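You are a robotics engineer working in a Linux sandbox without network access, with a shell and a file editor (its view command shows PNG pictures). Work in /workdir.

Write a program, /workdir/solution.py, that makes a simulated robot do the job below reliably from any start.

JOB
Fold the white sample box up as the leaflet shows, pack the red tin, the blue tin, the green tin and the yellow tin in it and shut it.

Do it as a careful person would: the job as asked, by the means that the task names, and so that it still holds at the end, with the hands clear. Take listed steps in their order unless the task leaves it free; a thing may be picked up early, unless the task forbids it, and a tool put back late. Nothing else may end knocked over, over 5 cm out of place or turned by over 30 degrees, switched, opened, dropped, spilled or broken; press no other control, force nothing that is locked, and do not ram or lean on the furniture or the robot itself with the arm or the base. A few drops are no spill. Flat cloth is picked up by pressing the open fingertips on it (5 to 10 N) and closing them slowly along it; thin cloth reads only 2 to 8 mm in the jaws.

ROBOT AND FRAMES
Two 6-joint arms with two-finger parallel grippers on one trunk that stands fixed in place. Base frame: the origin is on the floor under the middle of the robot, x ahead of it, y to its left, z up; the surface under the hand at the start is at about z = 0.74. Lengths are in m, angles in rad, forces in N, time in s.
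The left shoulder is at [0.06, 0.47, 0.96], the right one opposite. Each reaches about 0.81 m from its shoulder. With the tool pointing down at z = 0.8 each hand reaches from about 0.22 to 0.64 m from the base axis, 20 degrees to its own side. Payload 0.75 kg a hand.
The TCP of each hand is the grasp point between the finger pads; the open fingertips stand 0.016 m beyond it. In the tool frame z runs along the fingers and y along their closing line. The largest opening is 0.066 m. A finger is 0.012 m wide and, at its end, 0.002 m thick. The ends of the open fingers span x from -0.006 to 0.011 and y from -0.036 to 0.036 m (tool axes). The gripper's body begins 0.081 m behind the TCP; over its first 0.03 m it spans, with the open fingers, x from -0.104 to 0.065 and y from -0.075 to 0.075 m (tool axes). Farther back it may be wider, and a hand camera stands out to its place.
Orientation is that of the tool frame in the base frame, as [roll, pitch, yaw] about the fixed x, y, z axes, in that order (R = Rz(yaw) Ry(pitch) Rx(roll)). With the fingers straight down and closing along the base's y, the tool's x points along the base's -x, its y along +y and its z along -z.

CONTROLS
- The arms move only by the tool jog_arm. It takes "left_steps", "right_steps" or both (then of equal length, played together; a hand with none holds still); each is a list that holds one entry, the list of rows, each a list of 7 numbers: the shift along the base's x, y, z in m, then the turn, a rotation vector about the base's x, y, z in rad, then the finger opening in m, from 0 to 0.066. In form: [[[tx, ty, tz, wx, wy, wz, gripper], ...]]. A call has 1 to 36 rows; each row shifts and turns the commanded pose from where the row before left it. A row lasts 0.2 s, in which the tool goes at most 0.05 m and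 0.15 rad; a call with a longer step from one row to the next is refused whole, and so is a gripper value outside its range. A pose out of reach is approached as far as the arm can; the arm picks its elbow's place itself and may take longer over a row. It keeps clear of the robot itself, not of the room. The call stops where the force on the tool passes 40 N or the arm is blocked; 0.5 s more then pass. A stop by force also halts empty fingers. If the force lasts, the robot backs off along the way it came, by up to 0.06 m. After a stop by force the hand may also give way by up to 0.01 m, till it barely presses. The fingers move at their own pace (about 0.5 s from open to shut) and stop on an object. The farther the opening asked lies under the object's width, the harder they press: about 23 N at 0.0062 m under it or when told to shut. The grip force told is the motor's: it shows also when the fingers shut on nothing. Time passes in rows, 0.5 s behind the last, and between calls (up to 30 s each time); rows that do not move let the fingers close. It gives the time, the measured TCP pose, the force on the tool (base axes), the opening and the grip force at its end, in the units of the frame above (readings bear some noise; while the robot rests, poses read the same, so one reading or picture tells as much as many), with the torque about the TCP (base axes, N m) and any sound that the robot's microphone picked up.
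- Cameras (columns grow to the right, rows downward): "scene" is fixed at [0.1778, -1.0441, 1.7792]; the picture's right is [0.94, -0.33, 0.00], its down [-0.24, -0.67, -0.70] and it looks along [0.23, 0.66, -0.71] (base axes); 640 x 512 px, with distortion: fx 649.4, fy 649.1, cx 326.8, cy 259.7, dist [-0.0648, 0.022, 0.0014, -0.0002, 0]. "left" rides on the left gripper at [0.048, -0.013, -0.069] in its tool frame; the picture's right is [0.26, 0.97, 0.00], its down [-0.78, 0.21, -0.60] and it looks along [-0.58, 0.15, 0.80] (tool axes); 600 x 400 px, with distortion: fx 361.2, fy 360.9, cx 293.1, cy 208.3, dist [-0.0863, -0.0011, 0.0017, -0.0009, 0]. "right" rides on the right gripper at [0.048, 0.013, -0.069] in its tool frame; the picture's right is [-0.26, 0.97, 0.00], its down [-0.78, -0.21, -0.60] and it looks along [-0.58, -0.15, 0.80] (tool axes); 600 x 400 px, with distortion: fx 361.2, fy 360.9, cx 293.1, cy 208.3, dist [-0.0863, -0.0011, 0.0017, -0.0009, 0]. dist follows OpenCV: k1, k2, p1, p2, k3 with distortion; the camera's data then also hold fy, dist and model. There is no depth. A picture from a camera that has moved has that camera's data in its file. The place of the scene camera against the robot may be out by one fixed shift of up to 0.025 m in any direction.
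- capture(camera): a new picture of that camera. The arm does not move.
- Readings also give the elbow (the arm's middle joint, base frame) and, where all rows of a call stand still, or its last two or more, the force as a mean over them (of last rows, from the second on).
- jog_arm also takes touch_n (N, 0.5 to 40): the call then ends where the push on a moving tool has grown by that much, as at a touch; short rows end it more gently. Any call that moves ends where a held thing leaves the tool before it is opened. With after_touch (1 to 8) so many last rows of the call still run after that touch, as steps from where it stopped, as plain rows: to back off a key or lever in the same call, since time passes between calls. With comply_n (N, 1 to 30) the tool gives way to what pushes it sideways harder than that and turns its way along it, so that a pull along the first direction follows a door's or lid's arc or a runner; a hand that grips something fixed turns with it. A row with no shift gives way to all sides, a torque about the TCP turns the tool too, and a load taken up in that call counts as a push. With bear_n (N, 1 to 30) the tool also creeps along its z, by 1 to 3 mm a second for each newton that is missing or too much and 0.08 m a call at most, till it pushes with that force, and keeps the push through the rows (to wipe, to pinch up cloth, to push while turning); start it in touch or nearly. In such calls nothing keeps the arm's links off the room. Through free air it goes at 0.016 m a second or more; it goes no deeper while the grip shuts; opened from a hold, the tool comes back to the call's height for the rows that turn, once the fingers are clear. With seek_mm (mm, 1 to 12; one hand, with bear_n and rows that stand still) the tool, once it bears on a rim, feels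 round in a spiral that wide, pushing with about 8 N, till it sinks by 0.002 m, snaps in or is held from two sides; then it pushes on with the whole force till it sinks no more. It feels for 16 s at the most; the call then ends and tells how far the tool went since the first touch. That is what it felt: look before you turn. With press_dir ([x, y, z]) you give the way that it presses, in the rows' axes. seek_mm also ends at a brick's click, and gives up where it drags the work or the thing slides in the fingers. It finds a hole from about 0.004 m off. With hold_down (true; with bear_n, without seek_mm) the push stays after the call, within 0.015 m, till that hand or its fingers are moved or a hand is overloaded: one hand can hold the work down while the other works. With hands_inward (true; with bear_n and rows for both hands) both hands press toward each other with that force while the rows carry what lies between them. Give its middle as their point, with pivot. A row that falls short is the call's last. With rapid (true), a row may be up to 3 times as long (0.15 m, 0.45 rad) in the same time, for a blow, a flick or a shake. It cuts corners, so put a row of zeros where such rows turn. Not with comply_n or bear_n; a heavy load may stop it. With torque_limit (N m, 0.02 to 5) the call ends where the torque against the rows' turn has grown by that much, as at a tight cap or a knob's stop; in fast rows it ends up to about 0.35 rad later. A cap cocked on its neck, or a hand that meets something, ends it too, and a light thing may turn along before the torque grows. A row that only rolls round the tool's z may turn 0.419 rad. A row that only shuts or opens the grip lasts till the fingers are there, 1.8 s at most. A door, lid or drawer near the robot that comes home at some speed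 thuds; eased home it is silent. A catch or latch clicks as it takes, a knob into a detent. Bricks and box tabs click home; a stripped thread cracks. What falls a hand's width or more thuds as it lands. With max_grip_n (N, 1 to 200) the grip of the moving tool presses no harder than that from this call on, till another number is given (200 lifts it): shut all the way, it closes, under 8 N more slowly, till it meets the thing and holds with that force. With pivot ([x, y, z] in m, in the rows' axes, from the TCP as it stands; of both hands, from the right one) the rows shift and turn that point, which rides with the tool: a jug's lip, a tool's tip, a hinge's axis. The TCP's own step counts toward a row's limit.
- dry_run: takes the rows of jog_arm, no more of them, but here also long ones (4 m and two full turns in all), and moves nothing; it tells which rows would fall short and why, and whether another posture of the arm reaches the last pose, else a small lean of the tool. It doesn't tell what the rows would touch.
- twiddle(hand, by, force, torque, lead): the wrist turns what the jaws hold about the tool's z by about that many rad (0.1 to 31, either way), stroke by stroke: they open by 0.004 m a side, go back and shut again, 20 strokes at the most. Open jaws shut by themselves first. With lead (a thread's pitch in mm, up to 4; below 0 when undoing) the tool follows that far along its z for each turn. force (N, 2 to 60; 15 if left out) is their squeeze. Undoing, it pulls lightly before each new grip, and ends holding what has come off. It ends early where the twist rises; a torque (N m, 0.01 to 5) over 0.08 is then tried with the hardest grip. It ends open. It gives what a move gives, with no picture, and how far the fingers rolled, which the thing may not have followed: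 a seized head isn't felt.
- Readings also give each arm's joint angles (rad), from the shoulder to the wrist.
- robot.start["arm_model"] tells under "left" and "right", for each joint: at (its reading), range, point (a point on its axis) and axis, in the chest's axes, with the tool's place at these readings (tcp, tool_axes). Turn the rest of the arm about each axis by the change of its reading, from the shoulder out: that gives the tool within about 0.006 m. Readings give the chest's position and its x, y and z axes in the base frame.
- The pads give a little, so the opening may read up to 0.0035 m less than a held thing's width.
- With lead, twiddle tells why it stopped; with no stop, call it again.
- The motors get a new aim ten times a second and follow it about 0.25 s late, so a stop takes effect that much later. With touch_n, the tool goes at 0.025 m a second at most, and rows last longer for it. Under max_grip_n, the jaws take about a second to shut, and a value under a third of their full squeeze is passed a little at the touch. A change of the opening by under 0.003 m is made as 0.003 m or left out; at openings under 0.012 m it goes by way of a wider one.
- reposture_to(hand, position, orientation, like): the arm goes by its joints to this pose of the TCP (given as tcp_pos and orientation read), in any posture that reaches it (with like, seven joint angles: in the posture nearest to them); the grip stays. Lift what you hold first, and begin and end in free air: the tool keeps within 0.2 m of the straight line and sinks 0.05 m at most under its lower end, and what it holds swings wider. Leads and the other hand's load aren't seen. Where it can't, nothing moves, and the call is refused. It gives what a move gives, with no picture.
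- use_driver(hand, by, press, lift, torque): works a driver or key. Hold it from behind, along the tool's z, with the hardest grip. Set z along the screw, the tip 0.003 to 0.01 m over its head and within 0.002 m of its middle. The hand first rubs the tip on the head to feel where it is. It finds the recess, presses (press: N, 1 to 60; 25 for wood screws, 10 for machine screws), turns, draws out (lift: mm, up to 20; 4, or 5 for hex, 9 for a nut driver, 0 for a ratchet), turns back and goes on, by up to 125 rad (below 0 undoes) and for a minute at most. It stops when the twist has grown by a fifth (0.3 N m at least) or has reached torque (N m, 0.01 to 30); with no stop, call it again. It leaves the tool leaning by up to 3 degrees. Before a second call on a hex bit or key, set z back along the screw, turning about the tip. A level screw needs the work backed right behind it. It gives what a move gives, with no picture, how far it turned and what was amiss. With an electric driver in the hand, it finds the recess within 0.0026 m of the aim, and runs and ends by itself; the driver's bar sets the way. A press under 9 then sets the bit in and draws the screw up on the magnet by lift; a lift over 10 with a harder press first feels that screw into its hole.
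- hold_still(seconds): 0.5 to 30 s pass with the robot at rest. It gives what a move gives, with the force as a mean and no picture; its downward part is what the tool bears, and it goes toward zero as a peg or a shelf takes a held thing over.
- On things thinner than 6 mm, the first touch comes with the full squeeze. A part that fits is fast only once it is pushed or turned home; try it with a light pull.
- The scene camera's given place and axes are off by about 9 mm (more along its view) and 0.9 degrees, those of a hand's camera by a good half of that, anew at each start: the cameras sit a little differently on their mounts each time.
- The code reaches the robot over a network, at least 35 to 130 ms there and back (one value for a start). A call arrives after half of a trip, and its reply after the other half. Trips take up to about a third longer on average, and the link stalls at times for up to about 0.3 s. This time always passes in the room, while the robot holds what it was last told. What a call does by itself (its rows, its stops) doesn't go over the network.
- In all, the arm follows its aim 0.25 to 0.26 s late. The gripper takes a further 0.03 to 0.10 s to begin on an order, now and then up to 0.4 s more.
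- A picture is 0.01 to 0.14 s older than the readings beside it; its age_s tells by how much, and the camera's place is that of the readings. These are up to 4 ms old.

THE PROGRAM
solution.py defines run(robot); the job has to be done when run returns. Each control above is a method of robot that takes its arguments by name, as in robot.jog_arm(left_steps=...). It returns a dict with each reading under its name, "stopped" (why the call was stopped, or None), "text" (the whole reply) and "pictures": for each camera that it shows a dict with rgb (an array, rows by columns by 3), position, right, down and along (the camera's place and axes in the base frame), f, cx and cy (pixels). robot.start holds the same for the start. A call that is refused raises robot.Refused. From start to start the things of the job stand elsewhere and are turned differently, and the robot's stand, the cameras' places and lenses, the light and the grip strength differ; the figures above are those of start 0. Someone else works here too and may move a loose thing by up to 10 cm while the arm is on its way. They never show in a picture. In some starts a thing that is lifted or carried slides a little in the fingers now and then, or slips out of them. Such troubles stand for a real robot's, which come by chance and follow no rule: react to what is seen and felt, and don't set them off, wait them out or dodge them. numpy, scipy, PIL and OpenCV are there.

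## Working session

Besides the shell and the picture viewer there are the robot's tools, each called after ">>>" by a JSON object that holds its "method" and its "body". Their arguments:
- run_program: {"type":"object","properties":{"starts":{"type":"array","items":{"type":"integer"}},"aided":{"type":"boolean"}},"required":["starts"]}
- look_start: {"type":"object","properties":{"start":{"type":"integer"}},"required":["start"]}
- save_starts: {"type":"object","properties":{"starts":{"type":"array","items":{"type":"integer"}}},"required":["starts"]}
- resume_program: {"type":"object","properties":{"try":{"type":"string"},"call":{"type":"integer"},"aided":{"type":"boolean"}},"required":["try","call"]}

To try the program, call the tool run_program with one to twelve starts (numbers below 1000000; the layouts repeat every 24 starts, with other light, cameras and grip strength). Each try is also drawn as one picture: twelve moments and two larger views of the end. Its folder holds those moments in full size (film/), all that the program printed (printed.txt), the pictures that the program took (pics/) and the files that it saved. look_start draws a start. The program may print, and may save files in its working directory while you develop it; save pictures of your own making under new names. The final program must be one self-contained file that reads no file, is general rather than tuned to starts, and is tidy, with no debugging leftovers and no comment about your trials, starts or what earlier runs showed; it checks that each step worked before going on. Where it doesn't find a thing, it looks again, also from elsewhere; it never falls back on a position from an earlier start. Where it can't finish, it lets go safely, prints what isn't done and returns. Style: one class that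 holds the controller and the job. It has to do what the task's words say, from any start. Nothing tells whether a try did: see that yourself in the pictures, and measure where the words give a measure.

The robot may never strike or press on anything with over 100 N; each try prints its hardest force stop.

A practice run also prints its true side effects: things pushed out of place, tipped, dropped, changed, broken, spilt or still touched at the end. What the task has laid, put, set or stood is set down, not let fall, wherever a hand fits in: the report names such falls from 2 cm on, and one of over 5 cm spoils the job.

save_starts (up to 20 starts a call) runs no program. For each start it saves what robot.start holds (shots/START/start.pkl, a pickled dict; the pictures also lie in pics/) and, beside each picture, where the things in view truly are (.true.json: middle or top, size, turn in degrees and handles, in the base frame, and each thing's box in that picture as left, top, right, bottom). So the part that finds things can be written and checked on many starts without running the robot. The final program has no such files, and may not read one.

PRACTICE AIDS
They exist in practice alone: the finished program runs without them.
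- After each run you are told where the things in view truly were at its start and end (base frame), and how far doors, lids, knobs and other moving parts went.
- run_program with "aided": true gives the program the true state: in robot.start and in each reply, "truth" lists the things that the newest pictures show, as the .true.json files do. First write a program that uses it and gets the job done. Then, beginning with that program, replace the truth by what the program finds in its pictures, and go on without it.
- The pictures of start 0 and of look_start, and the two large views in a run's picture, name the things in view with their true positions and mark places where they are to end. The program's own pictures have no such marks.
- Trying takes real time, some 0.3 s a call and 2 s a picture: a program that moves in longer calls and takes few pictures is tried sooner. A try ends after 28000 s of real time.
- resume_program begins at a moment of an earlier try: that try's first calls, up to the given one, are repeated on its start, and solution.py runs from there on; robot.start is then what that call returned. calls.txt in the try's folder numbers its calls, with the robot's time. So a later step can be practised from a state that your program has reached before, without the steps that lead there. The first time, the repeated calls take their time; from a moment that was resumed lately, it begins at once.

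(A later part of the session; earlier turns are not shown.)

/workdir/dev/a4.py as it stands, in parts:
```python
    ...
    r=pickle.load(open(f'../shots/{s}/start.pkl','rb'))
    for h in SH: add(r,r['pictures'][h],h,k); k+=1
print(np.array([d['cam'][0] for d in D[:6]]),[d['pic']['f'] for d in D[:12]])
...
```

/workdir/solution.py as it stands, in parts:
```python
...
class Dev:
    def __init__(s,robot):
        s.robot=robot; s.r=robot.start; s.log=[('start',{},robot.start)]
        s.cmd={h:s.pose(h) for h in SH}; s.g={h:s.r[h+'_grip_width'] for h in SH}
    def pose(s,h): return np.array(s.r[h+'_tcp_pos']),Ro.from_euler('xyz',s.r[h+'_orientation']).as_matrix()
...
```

View /workdir/v/a.png

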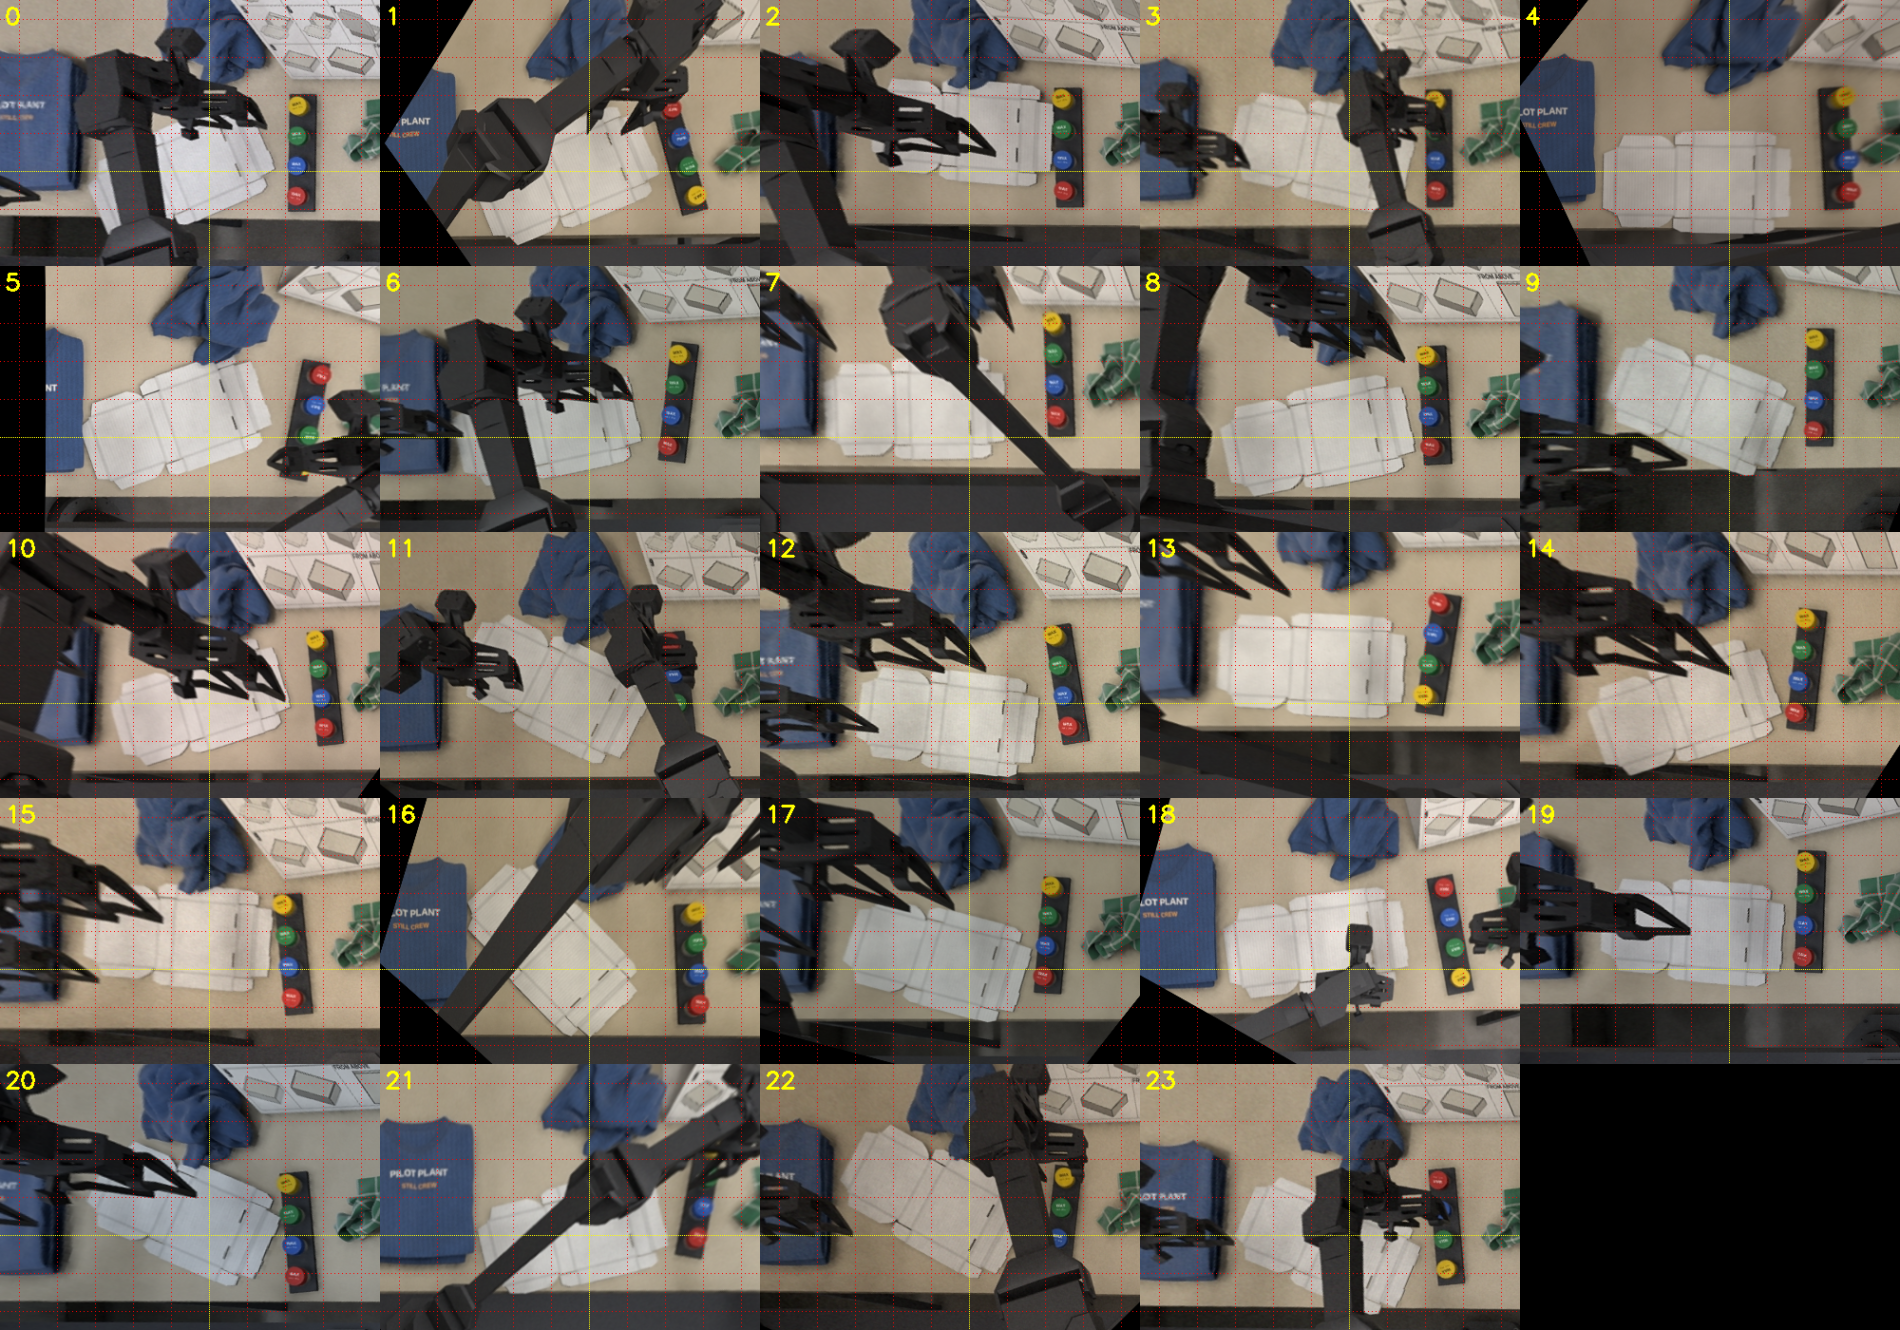

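```bash
cd /workdir/dev
cat > core.py <<'E'
"""Folds the white sample box, packs the four tins in it and shuts it."""
import cv2
import numpy as np
from scipy.optimize import least_squares
from scipy.spatial.transform import Rotation

HANDS = ("left", "right")
OTHER = {"left": "right", "right": "left"}
SIDE = {"left": 1, "right": -1}
X, Y, Z = np.eye(3)
TABLE = 0.74
OPEN = 0.066

# The arm: links, joint ranges, the hand camera's mount and the middle of the fingertips (tool axes).
SHOULDER = {hand: np.array([0.06, 0.47 * SIDE[hand], 0.96]) for hand in HANDS}
UPPER_ARM = np.array([0.05955, 0.0, 0.3])
FOREARM = 0.3
WRIST_TO_TCP = 0.19974
JOINT_LOW = np.array([-3.0, -1.7, 0.27, -2.9, 0.25, -2.95])
JOINT_HIGH = np.array([3.0, 1.21, 3.0, 2.9, 2.17, 2.95])
CAMERA_PLACE = {hand: np.array([0.0477, -0.0126 * SIDE[hand], -0.0692]) for hand in HANDS}
CAMERA_TURN = {"left": np.radians([-31.15, -23.98, 72.48]), "right": np.radians([-25.67, -33.36, 100.85])}
TIP = np.array([0.004, 0.0, 0.0151])
# Spread of an arm's unknowns: joint zeros, its foot's shift and lean, its camera's shift and turn.
ARM_SPREAD = np.r_[[0.03] * 6, [0.005] * 3, [0.004] * 2, [0.006] * 3, [0.008] * 3]

# The blank in mm, as it lies flat: x runs to its right side, y to the lid. Each panel has a parent,
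# a point on its crease, the crease's axis and the right half (or right one of a pair) of its outline.
CARD = 0.003
BLANK = (
    ("floor", None, (0, 0), (1, 0), [(91.5, -81.5), (91.5, 81.5)]),
    ("side*", "floor", (91.5, 0), (0, -1), [(91.5, -78.3), (130.8, -78.3), (130.8, 78.3), (91.5, 78.3)]),
    ("front ear*", "side*", (0, -78.3), (-1, 0),
     [(94.7, -127.5), (118.6, -127.5), (128.9, -108.5), (128.9, -78.3), (94.7, -78.3)]),
    ("back ear*", "side*", (0, 78.3), (1, 0), [(94.5, 78.3), (128.5, 78.3), (128.5, 104), (118.4, 124), (94.5, 124)]),
    ("front", "floor", (0, -81.5), (-1, 0), [(91.5, -120.5), (91.5, -81.5)]),
    ("rim", "front", (0, -120.5), (-1, 0), [(87.3, -127.5), (87.3, -120.5)]),
    ("inner", "rim", (0, -127.5), (-1, 0), [(85, -163), (87.3, -127.5)]),
    ("back", "floor", (0, 81.5), (1, 0), [(91.5, 81.5), (91.5, 120.5)]),
    ("lid", "back", (0, 120.5), (1, 0), [(87.2, 120.5), (87.2, 271)]),
    ("wing*", "lid", (87.2, 0), (0, -1),
     [(87.2, 126), (94.5, 128.2), (101.5, 134), (109, 144), (117.3, 160), (117.3, 253), (87.2, 265)]),
    ("flap", "lid", (0, 271), (1, 0), [(81, 271), (71, 300.5)]),
)
TAB = [(33, -163), (34, -166), (65, -166), (66, -163)]
SLOT = [(32, -72.5), (68, -72.5), (68, -76.5), (32, -76.5)]


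class Unfinished(Exception):
    """A step could not be done."""


class BoxPacker:
    """The controller and the job."""

    def __init__(self, robot):
        self.robot = robot
        self.reading = robot.start
        self.calibration = {hand: np.zeros(len(ARM_SPREAD)) for hand in HANDS}
        self.aim = {hand: self.joints(hand) for hand in HANDS}
        self.goal = {hand: self.joints(hand) for hand in HANDS}
        self.way = {hand: np.ones(6) for hand in HANDS}
        self.trim = {hand: np.zeros((2, 6)) for hand in HANDS}
        self.grip = {hand: OPEN for hand in HANDS}
        self.build_blank()
        self.box_place = np.array([0.0, 0.0, TABLE + CARD / 2])
        self.box_axes = np.eye(3)
        self.fold = np.zeros(len(self.names))

    # ------------------------------------------------------------------ kinematics

    @staticmethod
    def turn(vector):
        """Matrix of a rotation vector."""
        x, y, z = vector
        angle = np.sqrt(x * x + y * y + z * z) + 1e-12
        cross = np.array([[0, -z, y], [z, 0, -x], [-y, x, 0]]) / angle
        return np.eye(3) + np.sin(angle) * cross + (1 - np.cos(angle)) * cross @ cross

    @staticmethod
    def turn_vector(matrix):
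        return Rotation.from_matrix(matrix).as_rotvec()

    @staticmethod
    def unit(vector):
        return np.asarray(vector, float) / (np.linalg.norm(vector, axis=-1, keepdims=True) + 1e-12)

    def pointing(self, azimuth, tilt, roll=0.0):
        """Tool axes with the fingers tilted from straight down toward an azimuth (degrees)."""
        azimuth, tilt, roll = np.radians([azimuth, tilt, roll])
        return self.turn(Z * azimuth) @ self.turn(Y * (np.pi - tilt)) @ self.turn(Z * roll)

    def links(self, hand, q):
        """Elbow, wrist, TCP, tool axes and joint axes for the joint angles q."""
        frames = [np.eye(3)]
        for axis, angle in zip((Z, Y, Y, Z, Y, Z), q):
            frames.append(frames[-1] @ self.turn(axis * angle))
        elbow = SHOULDER[hand] + frames[2] @ UPPER_ARM
        wrist = elbow + frames[3][:, 2] * FOREARM
        axes = np.array([frame[:, column] for frame, column in zip(frames, (2, 1, 1, 2, 1, 2))])
        return elbow, wrist, wrist + frames[6][:, 2] * WRIST_TO_TCP, frames[6], axes

    def solve(self, hand, tcp, axes):
        """Joint angles for a TCP pose; out of reach, the elbow's angle lies under its range."""
        wrist = tcp - WRIST_TO_TCP * axes[:, 2] - SHOULDER[hand]
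        upper, crank = np.linalg.norm(UPPER_ARM), np.arctan2(UPPER_ARM[0], UPPER_ARM[2])
        cosine = (wrist @ wrist - upper ** 2 - FOREARM ** 2) / (2 * upper * FOREARM)
        bend = np.arccos(np.clip(cosine, -1, 1))
        waist = np.arctan2(wrist[1], wrist[0])
        shoulder = (np.arctan2(np.hypot(*wrist[:2]), wrist[2]) - crank
                    - np.arctan2(FOREARM * np.sin(bend), upper + FOREARM * np.cos(bend)))
        rest = (self.turn(Z * waist) @ self.turn(Y * (shoulder + bend + crank))).T @ axes
        return np.array([waist, shoulder, bend + crank - max(cosine - 1, 0), np.arctan2(rest[1, 2], rest[0, 2]),
                         np.arccos(np.clip(rest[2, 2], -1, 1)), np.arctan2(rest[2, 1], -rest[2, 0])])

    def joints(self, hand):
        """Joint angles as read; the TCP reading tells them more finely than the encoders do."""
        axes = Rotation.from_euler("xyz", self.reading[hand + "_orientation"]).as_matrix()
        return self.solve(hand, np.array(self.reading[hand + "_tcp_pos"]), axes)

    def tip(self, hand, q=None, calibration=None):
        """True place and axes of the fingertips for read joint angles."""
        c = self.calibration[hand] if calibration is None else calibration
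        _, _, tcp, axes, _ = self.links(hand, (self.joints(hand) if q is None else q) + c[:6])
        lean = self.turn([c[9], c[10], 0])
        return SHOULDER[hand] + c[6:9] + lean @ (tcp + axes @ TIP - SHOULDER[hand]), lean @ axes

    def joints_for(self, hand, place, axes):
        """The joint readings at which the fingertips truly have this pose."""
        c = self.calibration[hand]
        back = self.turn([c[9], c[10], 0]).T
        tcp = SHOULDER[hand] + back @ (place - axes @ TIP - SHOULDER[hand] - c[6:9])
        return self.solve(hand, tcp, back @ axes) - c[:6]

    def camera(self, hand, q=None, calibration=None):
        """True place and axes (right, down, along) of a hand's camera."""
        c = self.calibration[hand] if calibration is None else calibration
        place, axes = self.tip(hand, q, c)
        return (place + axes @ (CAMERA_PLACE[hand] + c[11:14] - TIP),
                axes @ self.turn(c[14:17]) @ self.turn(CAMERA_TURN[hand]))

    @staticmethod
    def joint_room(q):
        """How far the joints are from the ends of their ranges; negative beyond them."""
        return min(np.min(q - JOINT_LOW), np.min(JOINT_HIGH - q))

    # ------------------------------------------------------------------ motion

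    def call(self, name, **arguments):
        reply = getattr(self.robot, name)(**arguments)
        if "left_tcp_pos" in reply:
            self.reading = reply
        return reply

    def lead(self, hand, q, way):
        """How far the joints' aims must lead them against their weight and friction."""
        elbow, wrist, _, axes, joint_axes = self.links(hand, q)
        shoulder = SHOULDER[hand]
        pivots = np.array([shoulder, shoulder, elbow, wrist, wrist, wrist])
        load = np.zeros(6)
        for mass, place, bearers in ((0.79, shoulder + 0.85 * (elbow - shoulder), 2),
                                     (0.73, elbow + 0.62 * (wrist - elbow), 3),
                                     (0.71, wrist + axes @ [-0.02, 0, 0.1], 6)):
            arm = place - pivots
            load[:bearers] += 9.81 * mass * (arm[:, 0] * joint_axes[:, 1] - arm[:, 1] * joint_axes[:, 0])[:bearers]
        sag = load * [0, 0.19, 0.09, 0.7, 0.7, 0.5]
        friction = np.abs(load) * [0, 0.10, 0, 0, 0, 0] + [0.17, 0.25, 0.4, 0.15, 0.25, 0.2]
        return np.radians(way * friction - sag) + np.where(way > 0, self.trim[hand][1], self.trim[hand][0])

    def drive(self, tracks, rest=0, **options):
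        """Plays tracks of (joint angles, opening), one row each, with sag and friction allowed for."""
        count = max(len(track) for track in tracks.values())
        aims = {}
        for hand, track in tracks.items():
            aims[hand] = [(self.aim[hand], self.grip[hand])]
            extreme = self.goal[hand]
            for q, grip in track + track[-1:] * (count - len(track) + rest):
                change = (q - extreme) * self.way[hand]
                self.way[hand] = np.where(change < -0.0012, -self.way[hand], self.way[hand])
                extreme = np.where((change > 0) | (change < -0.0012), q, extreme)
                aim = np.clip(q + self.lead(hand, q, self.way[hand]), JOINT_LOW - 0.05, JOINT_HIGH + 0.005)
                aims[hand].append((aim, grip))
            self.goal[hand], self.grip[hand] = track[-1]
            self.aim[hand] = aims[hand][-1][0]
        rows = {hand: [] for hand in tracks}
        for k in range(count + rest):
            for parts in range(1, 60):
                cut = {hand: self.rows_between(hand, aims[hand][k][0], *aims[hand][k + 1], parts) for hand in tracks}
                sizes = np.linalg.norm(np.vstack(list(cut.values()))[:, :6].reshape(-1, 2, 3), axis=2)
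                if np.all(sizes < [0.049, 0.148]):
                    break
            for hand in tracks:
                rows[hand] += cut[hand]
        total = len(next(iter(rows.values())))
        for first in range(0, total, 36):
            steps = {hand + "_steps": [rows[hand][first:first + 36]] for hand in tracks}
            reply = self.call("jog_arm", **steps, **options)
            if reply["stopped"] or any("out of reach" in key for key in reply):
                return False
        return True

    def rows_between(self, hand, start, end, grip, parts):
        poses = [self.links(hand, start + (end - start) * k / parts)[2:4] for k in range(parts + 1)]
        return [[*map(float, b[0] - a[0]), *map(float, self.turn_vector(b[1] @ a[1].T)), float(grip)]
                for a, b in zip(poses, poses[1:])]

    def line(self, hand, poses, step):
        """Track along straight lines through poses of (place, axes[, opening])."""
        place, axes = self.tip(hand, self.goal[hand])
        grip, track = self.grip[hand], []
        for pose in poses:
            shift, twist = pose[0] - place, self.turn_vector(pose[1] @ axes.T)
            grip = pose[2] if len(pose) > 2 else grip
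            count = int(max(np.linalg.norm(shift) / step, np.linalg.norm(twist) / min(12 * step, 0.13))) + 1
            for share in np.arange(1, count + 1) / count:
                track.append((self.joints_for(hand, place + share * shift, self.turn(share * twist) @ axes), grip))
            place, axes = pose[:2]
        return track

    def move(self, hand, *poses, step=0.006, **options):
        """Moves the fingertips in straight lines; step is the way per row."""
        return self.drive({hand: self.line(hand, poses, step)}, **options)

    def swing(self, hand, stations, grip):
        """Track through joint-angle stations in free air, slowing toward the end."""
        q, track = self.goal[hand], []
        for station in stations:
            way = np.linalg.norm(self.tip(hand, station)[0] - self.tip(hand, q)[0])
            count = int(max(way / 0.035, np.abs(station - q).max() / 0.125)) + 1
            track += [(q + (station - q) * k / count, grip) for k in range(1, count + 1)]
            q = station
        before = track[-2][0] if len(track) > 1 else self.goal[hand]
        return track[:-1] + [(before + (q - before) * share, grip) for share in (0.6, 0.9, 1.0)]

    def settle(self, hand, tolerance=0.0012):
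        """In free air: learns from what the joints fell short, and corrects till the tips are there."""
        goal = self.goal[hand]
        for _ in range(4):
            q = self.joints(hand)
            self.trim[hand][(self.way[hand] > 0).astype(int), range(6)] += 0.6 * np.clip(goal - q, -0.01, 0.01)
            self.trim[hand] = np.clip(self.trim[hand], -0.015, 0.015)
            if np.linalg.norm(self.tip(hand, goal)[0] - self.tip(hand, q)[0]) < tolerance:
                return
            self.goal[hand] = q
            self.drive({hand: [(goal, self.grip[hand])]}, rest=1)
E
cat > see.py <<'E'

    # ------------------------------------------------------------------ the box's shape

    def build_blank(self):
        """Lists the panels, and sample points along their edges."""
        def mirrored(outline):
            return [(-x, y) for x, y in outline[::-1]]

        self.names, self.parents, self.creases, self.outlines = [], [], [], []
        for name, parent, (x, y), (ax, ay), outline in BLANK:
            if name.endswith("*"):
                kinds = ((" right", x, ay, outline), (" left", -x, -ay, mirrored(outline)))
            else:
                kinds = (("", x, ay, outline + mirrored(outline)),)
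            for suffix, crease_x, axis_y, corners in kinds:
                self.parents.append(self.names.index(parent.replace("*", suffix)) if parent else None)
                self.names.append(name.replace("*", suffix))
                self.creases.append((np.array([crease_x, y, 0]) / 1000, np.array([ax, axis_y, 0.0])))
                self.outlines.append(np.array(corners, np.float32) / 1000)
        self.carries = np.eye(len(self.names), dtype=bool)
        for panel in range(len(self.names) - 1, 0, -1):
            self.carries[self.parents[panel]] |= self.carries[panel]
        inner = self.names.index("inner")
        solid = list(enumerate(self.outlines)) + [(inner, np.float32(tab) / 1000) for tab in (TAB, mirrored(TAB))]
        holes = [(0, np.float32(slot) / 1000) for slot in (SLOT, mirrored(SLOT))]
        samples = []
        for number, (panel, corners) in enumerate(solid + holes):
            for a, b in zip(corners, np.roll(corners, -1, 0)):
                count = max(int(np.linalg.norm(b - a) / 0.004), 1)
                out = self.unit([b[1] - a[1], a[0] - b[0]])
                for share in (np.arange(count) + 0.5) / count:
                    point = a + share * (b - a)
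                    beside = [other for other, shape in solid if number < len(solid)
                              and cv2.pointPolygonTest(shape, tuple(point + 0.0005 * out), False) > 0]
                    if panel not in beside:
                        samples.append([*point, 0, *out, 0, panel, max(panel, beside[0]) if beside else 0])
        samples = np.array(samples)
        self.edge_point, self.edge_out = samples[:, :3], samples[:, 3:6]
        self.edge_panel, self.edge_crease = samples[:, 6:].T.astype(int)

    def panels(self, fold=None):
        """Origin and axes that take each panel from the flat blank to its place in the room."""
        fold = self.fold if fold is None else fold
        origins, axes = [self.box_place], [self.box_axes]
        for panel in range(1, len(self.names)):
            point, axis = self.creases[panel]
            parent = self.parents[panel]
            axes.append(axes[parent] @ self.turn(axis * fold[panel]))
            origins.append(origins[parent] + (axes[parent] - axes[panel]) @ point)
        return np.array(origins), np.array(axes)

    def outside(self, panel, points):
        """How far points in a panel's plane lie outside its outline; negative within."""
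        corners = self.outlines[panel]
        along = np.roll(corners, -1, 0) - corners
        normals = self.unit(np.c_[along[:, 1], -along[:, 0]])
        return (points[..., :2] @ normals.T - (corners * normals).sum(1)).max(-1)

    def at(self, x, y, z):
        """A point given in mm from the middle of the box's floor, z from the table."""
        return self.box_place + self.box_axes @ (np.array([x, y, z]) / 1000 - Z * CARD / 2)

    def angle(self, name):
        return np.degrees(self.fold[self.names.index(name)])

    def set_angle(self, name, degrees):
        self.fold[self.names.index(name)] = np.radians(degrees)

    def box_yaw(self):
        return np.arctan2(self.box_axes[1, 0], self.box_axes[0, 0])

    # ------------------------------------------------------------------ pictures

    @staticmethod
    def project(view, points):
        """Pixels of points in the room."""
        place, axes = view["pose"]
        local = (points - place) @ axes
        x, y = (local[..., k] / np.maximum(local[..., 2], 1e-4) for k in (0, 1))
        k1, k2, p1, p2, _ = view["dist"]
        x, y = np.clip(x, -1.3, 1.3), np.clip(y, -1.0, 1.0)
        r2 = x * x + y * y
        gain = 1 + k1 * r2 + k2 * r2 * r2
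        return np.stack([(x * gain + 2 * p1 * x * y + p2 * (r2 + 2 * x * x)) * view["f"] + view["cx"],
                         (y * gain + 2 * p2 * x * y + p1 * (r2 + 2 * y * y)) * view["fy"] + view["cy"]], -1)

    @staticmethod
    def pick(image, pixels, beyond=0):
        """Values of an image at an array of pixels (rows of lists of them)."""
        pixels = pixels.astype(np.float32)
        return cv2.remap(image, pixels[..., 0], pixels[..., 1], cv2.INTER_LINEAR, borderValue=beyond)

    def snap(self, hand):
        return self.make_view(hand, self.call("capture", camera=hand)["pictures"][hand])

    def make_view(self, hand, picture):
        """A hand camera's picture with its true pose, its whiteness and where the dark robot hides things."""
        rgb = picture["rgb"].astype(np.float32)
        white = cv2.GaussianBlur(rgb.min(2), (0, 0), 0.7)
        level = np.percentile(white, 97)
        dark = (cv2.GaussianBlur(rgb.max(2), (0, 0), 1.0) < 0.4 * level).astype(np.uint8)
        dark = cv2.dilate(cv2.morphologyEx(dark, cv2.MORPH_OPEN, np.ones((13, 13))), np.ones((11, 11)))
        return dict(picture, hand=hand, q=self.joints(hand), pose=self.camera(hand), white=white / level, dark=dark,
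                    opening=self.reading[hand + "_grip_width"])

    def visible_edges(self, view, fold=None, only=None):
        """Points on the box's edges that a view shows: place, way along the edge, way off the card, panel."""
        fold = self.fold if fold is None else fold
        origins, axes = self.panels(fold)
        eye = view["pose"][0]
        keep = (self.edge_crease == 0) | (np.abs(fold[self.edge_crease]) > 0.7)
        if only is not None:
            keep &= only[self.edge_panel]
        panel, crease = self.edge_panel[keep], self.edge_crease[keep]
        points = origins[panel] + np.einsum("nij,nj->ni", axes[panel], self.edge_point[keep])
        out = np.einsum("nij,nj->ni", axes[panel], self.edge_out[keep])
        normal = axes[panel][:, :, 2]
        facing = (self.unit(eye - points) * normal).sum(1)
        points = points + np.sign(facing)[:, None] * normal * CARD / 2
        sees_inside = ((eye - origins) * axes[:, :, 2]).sum(1) > 0
        neighbour = np.where(crease == panel, np.array([0] + self.parents[1:])[crease], crease)
        keep = (np.abs(facing) > 0.1) & ((crease == 0) | ((facing < 0) & sees_inside[neighbour]))
        for other in range(len(self.names)):
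            near, far = (eye - origins[other]) @ axes[other], (points - origins[other]) @ axes[other]
            through = (near[2] * far[:, 2] < 0) & (np.abs(far[:, 2]) > 0.002) & (panel != other)
            if through.any():
                hit = near + (far[through] - near) * (near[2] / (near[2] - far[through, 2:]))
                keep[through] &= self.outside(other, hit) > 0.002
        return points[keep], np.cross(normal, out)[keep], out[keep], panel[keep]

    def edge_profiles(self, view, edges, reach):
        """Across each edge point: the drop in whiteness at offsets up to reach, and where the picture tells it."""
        points, along, out, _ = edges
        pixels = self.project(view, points)
        tangent = self.unit(self.project(view, points + 1e-4 * along) - pixels)
        across = np.c_[tangent[:, 1], -tangent[:, 0]]
        across *= np.sign(((self.project(view, points + 1e-4 * out) - pixels) * across).sum(1))[:, None]
        offsets = np.arange(-reach - 2, reach + 2.01, 0.5)
        spots = pixels[:, None] + offsets[:, None] * across[:, None]
        white = self.pick(view["white"], spots)
        clear = self.pick(view["dark"], spots, 1) == 0
        clear &= np.all((spots > 3) & (spots < np.array(view["white"].shape[::-1]) - 4), axis=2)
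        return pixels, across, offsets[2:-2], white[:, :-4] - white[:, 4:], clear[:, 2:-2]

    def match_edges(self, view, reach):
        """Pairs the visible edge points with the nearest card edges in the picture."""
        edges = self.visible_edges(view)
        pixels, across, offsets, drop, clear = self.edge_profiles(view, edges, reach)
        peak = (drop >= np.roll(drop, 1, 1)) & (drop > np.roll(drop, -1, 1)) & (np.abs(offsets) <= reach)
        merit = (peak & clear & (drop > 0.04)) * np.minimum(drop, 0.15) * np.exp(-0.5 * (offsets / reach) ** 2)
        good = np.flatnonzero((merit.max(1) > 0) & clear[:, len(offsets) // 2])
        best = merit[good].argmax(1)
        before, here, after = (drop[good, best + k] for k in (-1, 0, 1))
        offset = offsets[best] + 0.25 * (before - after) / (before - 2 * here + after - 1e-9)
        return edges[0][good], edges[3][good], pixels[good] + offset[:, None] * across[good], across[good]

    def fit_box(self, view, shift, lift, bend, reaches, slack=1.0):
        """Fits the box's pose and creases, and the camera's pose, to a view; returns how many edge points agree.

        shift, lift and bend say how far the box may have slid, risen and folded (m, m, rad per crease);
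        slack scales how far the camera may lie from where the calibration puts it.
        """
        spread = np.r_[[0.001 * slack] * 3, [0.005 * slack] * 3, shift, shift, lift, lift * 8, lift * 8, shift * 8,
                       np.broadcast_to(bend, self.fold.shape)[1:]] + 1e-7
        total = np.zeros(len(spread))
        for reach in reaches:
            points, panel, found, across = self.match_edges(view, reach)
            if len(points) < 12:
                return 0
            origins, axes = self.panels()
            pixels = self.project(view, points)
            miss = ((pixels - found) * across).sum(1)
            slope = np.stack([((self.project(view, points + 1e-5 * e) - pixels) * across).sum(1)
                              for e in (X, Y, Z)], 1) / 1e-5
            columns = [-slope, -np.cross(points - view["pose"][0], slope),
                       slope, np.cross(points - self.box_place, slope)]
            for k, (point, axis) in list(enumerate(self.creases))[1:]:
                lever = points - origins[k] - axes[k] @ point
                columns.append(np.cross(lever, slope) @ (axes[k] @ axis) * self.carries[k, panel])
            jacobian = np.column_stack(columns)
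            step = np.zeros(len(spread))
            for scale in np.maximum(reach / np.array([2.0, 3.0, 4.0, 5.0]), 0.8):
                weight = 0.2 / scale ** 2 / (1 + ((miss + jacobian @ step) / scale) ** 2) ** 2
                step = -np.linalg.solve(jacobian.T @ (weight[:, None] * jacobian) + np.diag(spread ** -2.0),
                                        jacobian.T @ (weight * miss) + total / spread ** 2)
            total += step
            view["pose"] = (view["pose"][0] + step[:3], self.turn(step[3:6]) @ view["pose"][1])
            self.box_place = self.box_place + step[6:9]
            self.box_axes = self.turn(step[9:12]) @ self.box_axes
            self.fold = self.fold + np.r_[0, step[12:]]
        return int(np.sum(np.abs(miss + jacobian @ step) < 1.0))

    def find_blank(self, view):
        """Searches the whole table for the flat blank; returns how well its shape matches."""
        cell = 0.004
        xs, ys = np.meshgrid(np.arange(-0.1, 1.0, cell), np.arange(-0.55, 0.6, cell))
        pixels = self.project(view, np.stack([xs, ys, np.full_like(xs, TABLE + CARD)], -1))
        seen = self.pick(view["dark"], pixels, 1) == 0
        rgb = cv2.GaussianBlur(view["rgb"].astype(np.float32), (0, 0), 1.0)
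        pale = self.pick(rgb[..., 2] / (rgb[..., 0] + 1), pixels)
        bright = seen & (self.pick(view["white"], pixels) > 0.5)
        if bright.sum() < 500:
            return 0.0
        limit = cv2.threshold(np.uint8(np.clip(pale[bright], 0, 1.27) * 200), 0, 1, cv2.THRESH_OTSU)[0] / 200
        evidence = np.float32(np.where(bright & (pale > limit), 1, -1) * seen)
        best = (0.0,)
        for yaw in np.radians(np.arange(-180, 180, 3)):
            shape = np.zeros((171, 171), np.uint8)
            for outline in self.outlines:
                corners = outline @ self.turn(Z * yaw)[:2, :2].T / cell + 85
                cv2.fillPoly(shape, [np.round(corners * 16).astype(np.int32)], 1, shift=4)
            pattern = 2 * np.float32(shape) - cv2.dilate(shape, np.ones((9, 9)))
            _, score, _, (column, row) = cv2.minMaxLoc(cv2.matchTemplate(evidence, pattern, cv2.TM_CCORR))
            best = max(best, (score / np.abs(pattern).sum(), xs[0, column + 85], ys[row + 85, 0], yaw))
        if best[0] > 0:
            self.box_place = np.array([best[1], best[2], TABLE + CARD / 2])
            self.box_axes = self.turn(Z * best[3])
        return best[0]

    # ------------------------------------------------------------------ calibration

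    def fit_mount(self, hand, views):
        """Finds the camera's place on the hand from the outline of the open fingers."""
        shade = np.max([view["rgb"].max(2) for view in views], axis=0).astype(np.float32)
        shade = cv2.GaussianBlur(shade / np.percentile(shade, 80), (0, 0), 0.7)
        points, along = [], []
        for side in (1, -1):
            y = views[0]["opening"] / 2 - 0.0002
            for start, way, lengths, sense in (([0.0087, y + 0.003, TIP[2]], [0.195, 0.454, -1], (0.002, 0.022), 1),
                                               ([-0.0008, y, TIP[2]], [-0.377, 0.107, -1], (0.002, 0.022), -1),
                                               ([-0.0008, y, TIP[2]], X, (0.002, 0.0075), 1)):
                for length in np.linspace(*lengths, 8):
                    points.append((start + length * np.array(way)) * [1, side, 1])
                    along.append(np.array(way) * [1, side, 1] * side * sense)
        points, along = np.array(points), np.array(along)

        def pixels(shift, of):
            return self.project(dict(views[0], pose=(CAMERA_PLACE[hand] + shift, self.turn(CAMERA_TURN[hand]))), of)

        shift = np.zeros(3)
        for reach in (70, 50, 30, 15, 8, 4):
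            here = pixels(shift, points)
            tangent = self.unit(pixels(shift, points + 1e-5 * along) - here)
            across = np.c_[tangent[:, 1], -tangent[:, 0]]
            offsets = np.arange(-reach - 3, reach + 3, 0.25)
            profile = self.pick(shade, here[:, None] + offsets[:, None] * across[:, None], 1)
            rise = (profile[:, 16:-8] - profile[:, 8:-16]) * (profile[:, :-24] < 0.4)
            found = here + offsets[12 + rise.argmax(1), None] * across
            fit = least_squares(lambda s: ((pixels(s, points) - found) * across).sum(1), shift,
                                loss="soft_l1", f_scale=reach / 8, x_scale=0.001)
            shift = fit.x
        if np.median(np.abs(fit.fun)) > 1.0:
            raise Unfinished(f"the {hand} camera does not show its fingers clearly")
        return shift

    def calibrate(self, hand, views, anchored):
        """Finds an arm's true geometry from views of the flat blank; returns the share of edges that then fit.

        The first arm also fixes the blank's pose; the second is anchored to that pose.
        """
        centre = np.zeros(len(ARM_SPREAD) + 3)
        centre[11:14] = self.fit_mount(hand, views)
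        spread = np.r_[ARM_SPREAD, np.array([0.05, 0.05, 0.2]) * (1e-4 if anchored else 1)]
        spread[11:14] = 0.0003
        lever = TIP - CAMERA_PLACE[hand]
        matches = [self.match_edges(view, 2) for view in views]

        def misses(values):
            unknown, wobble = values[:len(centre)], values[len(centre):].reshape(-1, 6)
            moved = self.turn(Z * unknown[-1])
            prior = unknown - centre
            prior[11:14] += np.cross(unknown[14:17], lever)
            parts = [prior / spread, wobble.ravel() / np.tile([0.001, 0.001, 0.001, 0.003, 0.003, 0.003], len(views))]
            for view, (points, _, found, across), play in zip(views, matches, wobble):
                placed = (points - self.box_place) @ moved.T + self.box_place + [unknown[-3], unknown[-2], 0]
                posed = dict(view, pose=self.camera(hand, view["q"] + play, unknown[:-3]))
                parts.append(((self.project(posed, placed) - found) * across).sum(1) / 1.5)
            return np.concatenate(parts)

        fit = least_squares(misses, np.r_[centre, np.zeros(6 * len(views))], x_scale=0.01, max_nfev=12)
        self.calibration[hand] = fit.x[:len(ARM_SPREAD)]
        dx, dy, yaw = fit.x[len(ARM_SPREAD):len(centre)]
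        self.box_place = self.box_place + [dx, dy, 0]
        self.box_axes = self.turn(Z * yaw) @ self.box_axes
        return np.mean(np.abs(fit.fun[len(fit.x):]) < 0.7)
E
cat > t1.py <<'E'
import time
exec(open('core.py').read()+open('see.py').read())
from vis import load,pickle
import json
np.set_printoptions(suppress=True,linewidth=200,precision=4)
class R: pass
for st in(7,17):
    L=load(6,st); r=R(); r.start=L[0][2]; s=BoxPacker(r)
    t=time.time(); v=s.make_view('left',r.start['pictures']['left']); print(s.find_blank(v),s.box_place,np.degrees(s.box_yaw()),time.time()-t)
    for h in HANDS:
        V=[]
        for i,(n,k,x) in enumerate(L[:110]):
            if n=='capture' and k['camera']==h: s.reading=L[i-1][2]; V.append(s.make_view(h,x['pictures'][h]))
        t=time.time(); print([s.fit_box(v,0,0,0,(40,25,15,8,5,3,2),10) for v in V],time.time()-t)
        for k in range(3):
            t=time.time(); b=s.box_place,s.box_axes
            print(h,s.calibrate(h,V[k*7:k*7+7],True),np.round(np.degrees(s.calibration[h][:6]),1),np.round(s.calibration[h][6:]*1000,1),round(time.time()-t,1))
            E=[]
            for v in V:
                cp,cR=s.camera(h,v['q']); tp=s.tip(h,v['q'])[0]; E.append(v['pose'][0]+v['pose'][1]@cR.T@(tp-cp)-tp)
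            print('    tip err',np.round(np.median(E,0)*1000,1),np.round(1480*np.median(np.abs(E),0),1))
E
python3 t1.py
```

```text
0.65685135 [0.408  0.078  0.7415] -2.999999999999948 0.2978651523590088
[319, 262, 276, 55, 132, 48, 117, 94, 203, 182, 137, 175, 290, 105, 26, 243, 114, 247, 94, 86, 60, 119, 307, 132, 190, 43] 0.6237907409667969
left 0.7529850746268657 [-3.6  0.1  0.1  2.2 -1.  -1.2] [ -2.7  16.4  -4.9  -1.2  -6.4   4.2  -0.9  -3.2 -12.2  -9.9  -8.2] 0.9
    tip err [-0.7  1.7  1.6] [5.  4.3 3.2]
left 0.8597383720930233 [-4.1 -1.3  0.1  3.1 -0.8 -1.8] [ -4.5  19.8  -9.1  -4.3  11.    3.6  -2.1  -3.7 -18.8   0.5  -3.6] 0.8
    tip err [ 2.7 -0.   0.1] [5.  2.2 3.2]
left 0.5703125 [-4.8  0.3 -2.2  1.7  0.8 -3.5] [  3.5  30.8  -9.   15.5 -14.8   2.2  -1.1  -2.8  11.4  -4.5   5.2] 0.9
    tip err [-2.2 -1.3  0.7] [8.4 3.4 3.7]
[103, 83, 0, 33, 124, 41, 115, 45, 263, 124, 29, 14, 11, 77, 309, 66, 93, 48, 37, 193, 45, 32, 169, 108, 189, 61] 0.6243453025817871
right 0.6352583586626139 [-1.3 -1.   2.6  2.8 -1.  -1.3] [ -8.2   6.9  -2.9  -4.2  -0.4  -1.8  -0.2   5.  -11.8 -14.7  -4. ] 0.9
    tip err [1.8 0.7 8.5] [ 8.7  3.2 12.7]
right 0.5233644859813084 [-3.2  0.3 -0.6  2.8 -1.4 -3.9] [-34.4   7.7  -2.2   1.6   3.   -5.4  -4.7   1.9 -33.4  33.9  -2.9] 0.9
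    tip err [2.2 0.6 0.4] [10.6  2.3  7.1]
right 0.6214442013129103 [-3.5 -1.1  0.9  2.1 -0.8 -2.1] [-40.7  22.3  -2.3  -9.4  -5.8  -1.8  -1.6   3.9   0.6  20.2  -3.2] 0.9
    tip err [ 8.3 -2.9 -1.3] [13.4  4.5  5.9]
0.5687737 [0.4    0.022  0.7415] -17.99999999999818 0.2893204689025879
[251, 339, 300, 270, 37, 311, 214, 215, 184, 207, 199, 248, 28, 271, 325, 355, 254, 178, 247, 150, 301, 119, 138, 227, 315, 273] 0.6056692600250244
left 0.9372633856138454 [-4.2 -0.7  0.4  2.1 -1.7 -1.9] [-4.  23.9 -5.1 -0.2 -0.9 -7.5 -0.4  1.  -2.1  4.5 -2.4] 0.8
    tip err [0.5 0.6 1.1] [1.5 1.7 2.6]
left 0.910580204778157 [-2.9 -3.4  0.5  2.3  1.1 -1. ] [ -6.5  11.8 -24.8   0.2  -1.8  -6.4   0.1   1.7  -2.    2.4  -0.5] 0.9
    tip err [-0.1 -1.  -0.8] [3.2 3.1 3.4]
left 0.9656607700312175 [-4.3 -1.9  1.1  2.1 -1.1 -1.7] [ -1.5  22.4 -11.5  -1.   -0.6  -8.3   0.2   1.    0.5   5.   -1.1] 0.7
    tip err [ 0.7 -0.4  0.7] [1.1 1.6 1.5]
[226, 331, 379, 290, 163, 108, 65, 113, 74, 269, 95, 64, 34, 127, 216, 55, 241, 198, 66, 83, 85, 339, 287, 116, 339, 288] 0.6483182907104492
right 0.9462061155152888 [-3.1 -0.1  0.5  0.9 -1.5 -2.3] [-52.5  26.9  -0.3  -4.1  -7.8   7.8  -1.1  -9.    0.3   5.7  -6.7] 0.7
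    tip err [ 6.6 -0.8 -0.4] [9.7 2.5 4.5]
right 0.6916201117318436 [-1.8  0.9 -2.2  1.9 -0.7 -2.2] [-31.3   3.5  -0.6 -16.4 -12.2   4.1  -1.9 -11.2  -7.4  37.9  -1.9] 0.8
    tip err [-5.   5.8 -3.7] [23.3  8.8  5.4]
right 0.6564299424184261 [-2.7 -9.8  8.9  2.5 -0.  -2.5] [-18.1  34.2 -51.5 -11.6 -16.6   3.5  -0.8  -8.9  -1.5  22.4  -7.2] 1.0
    tip err [ 3.6 10.2  5.1] [11.5 15.  10.6]
```

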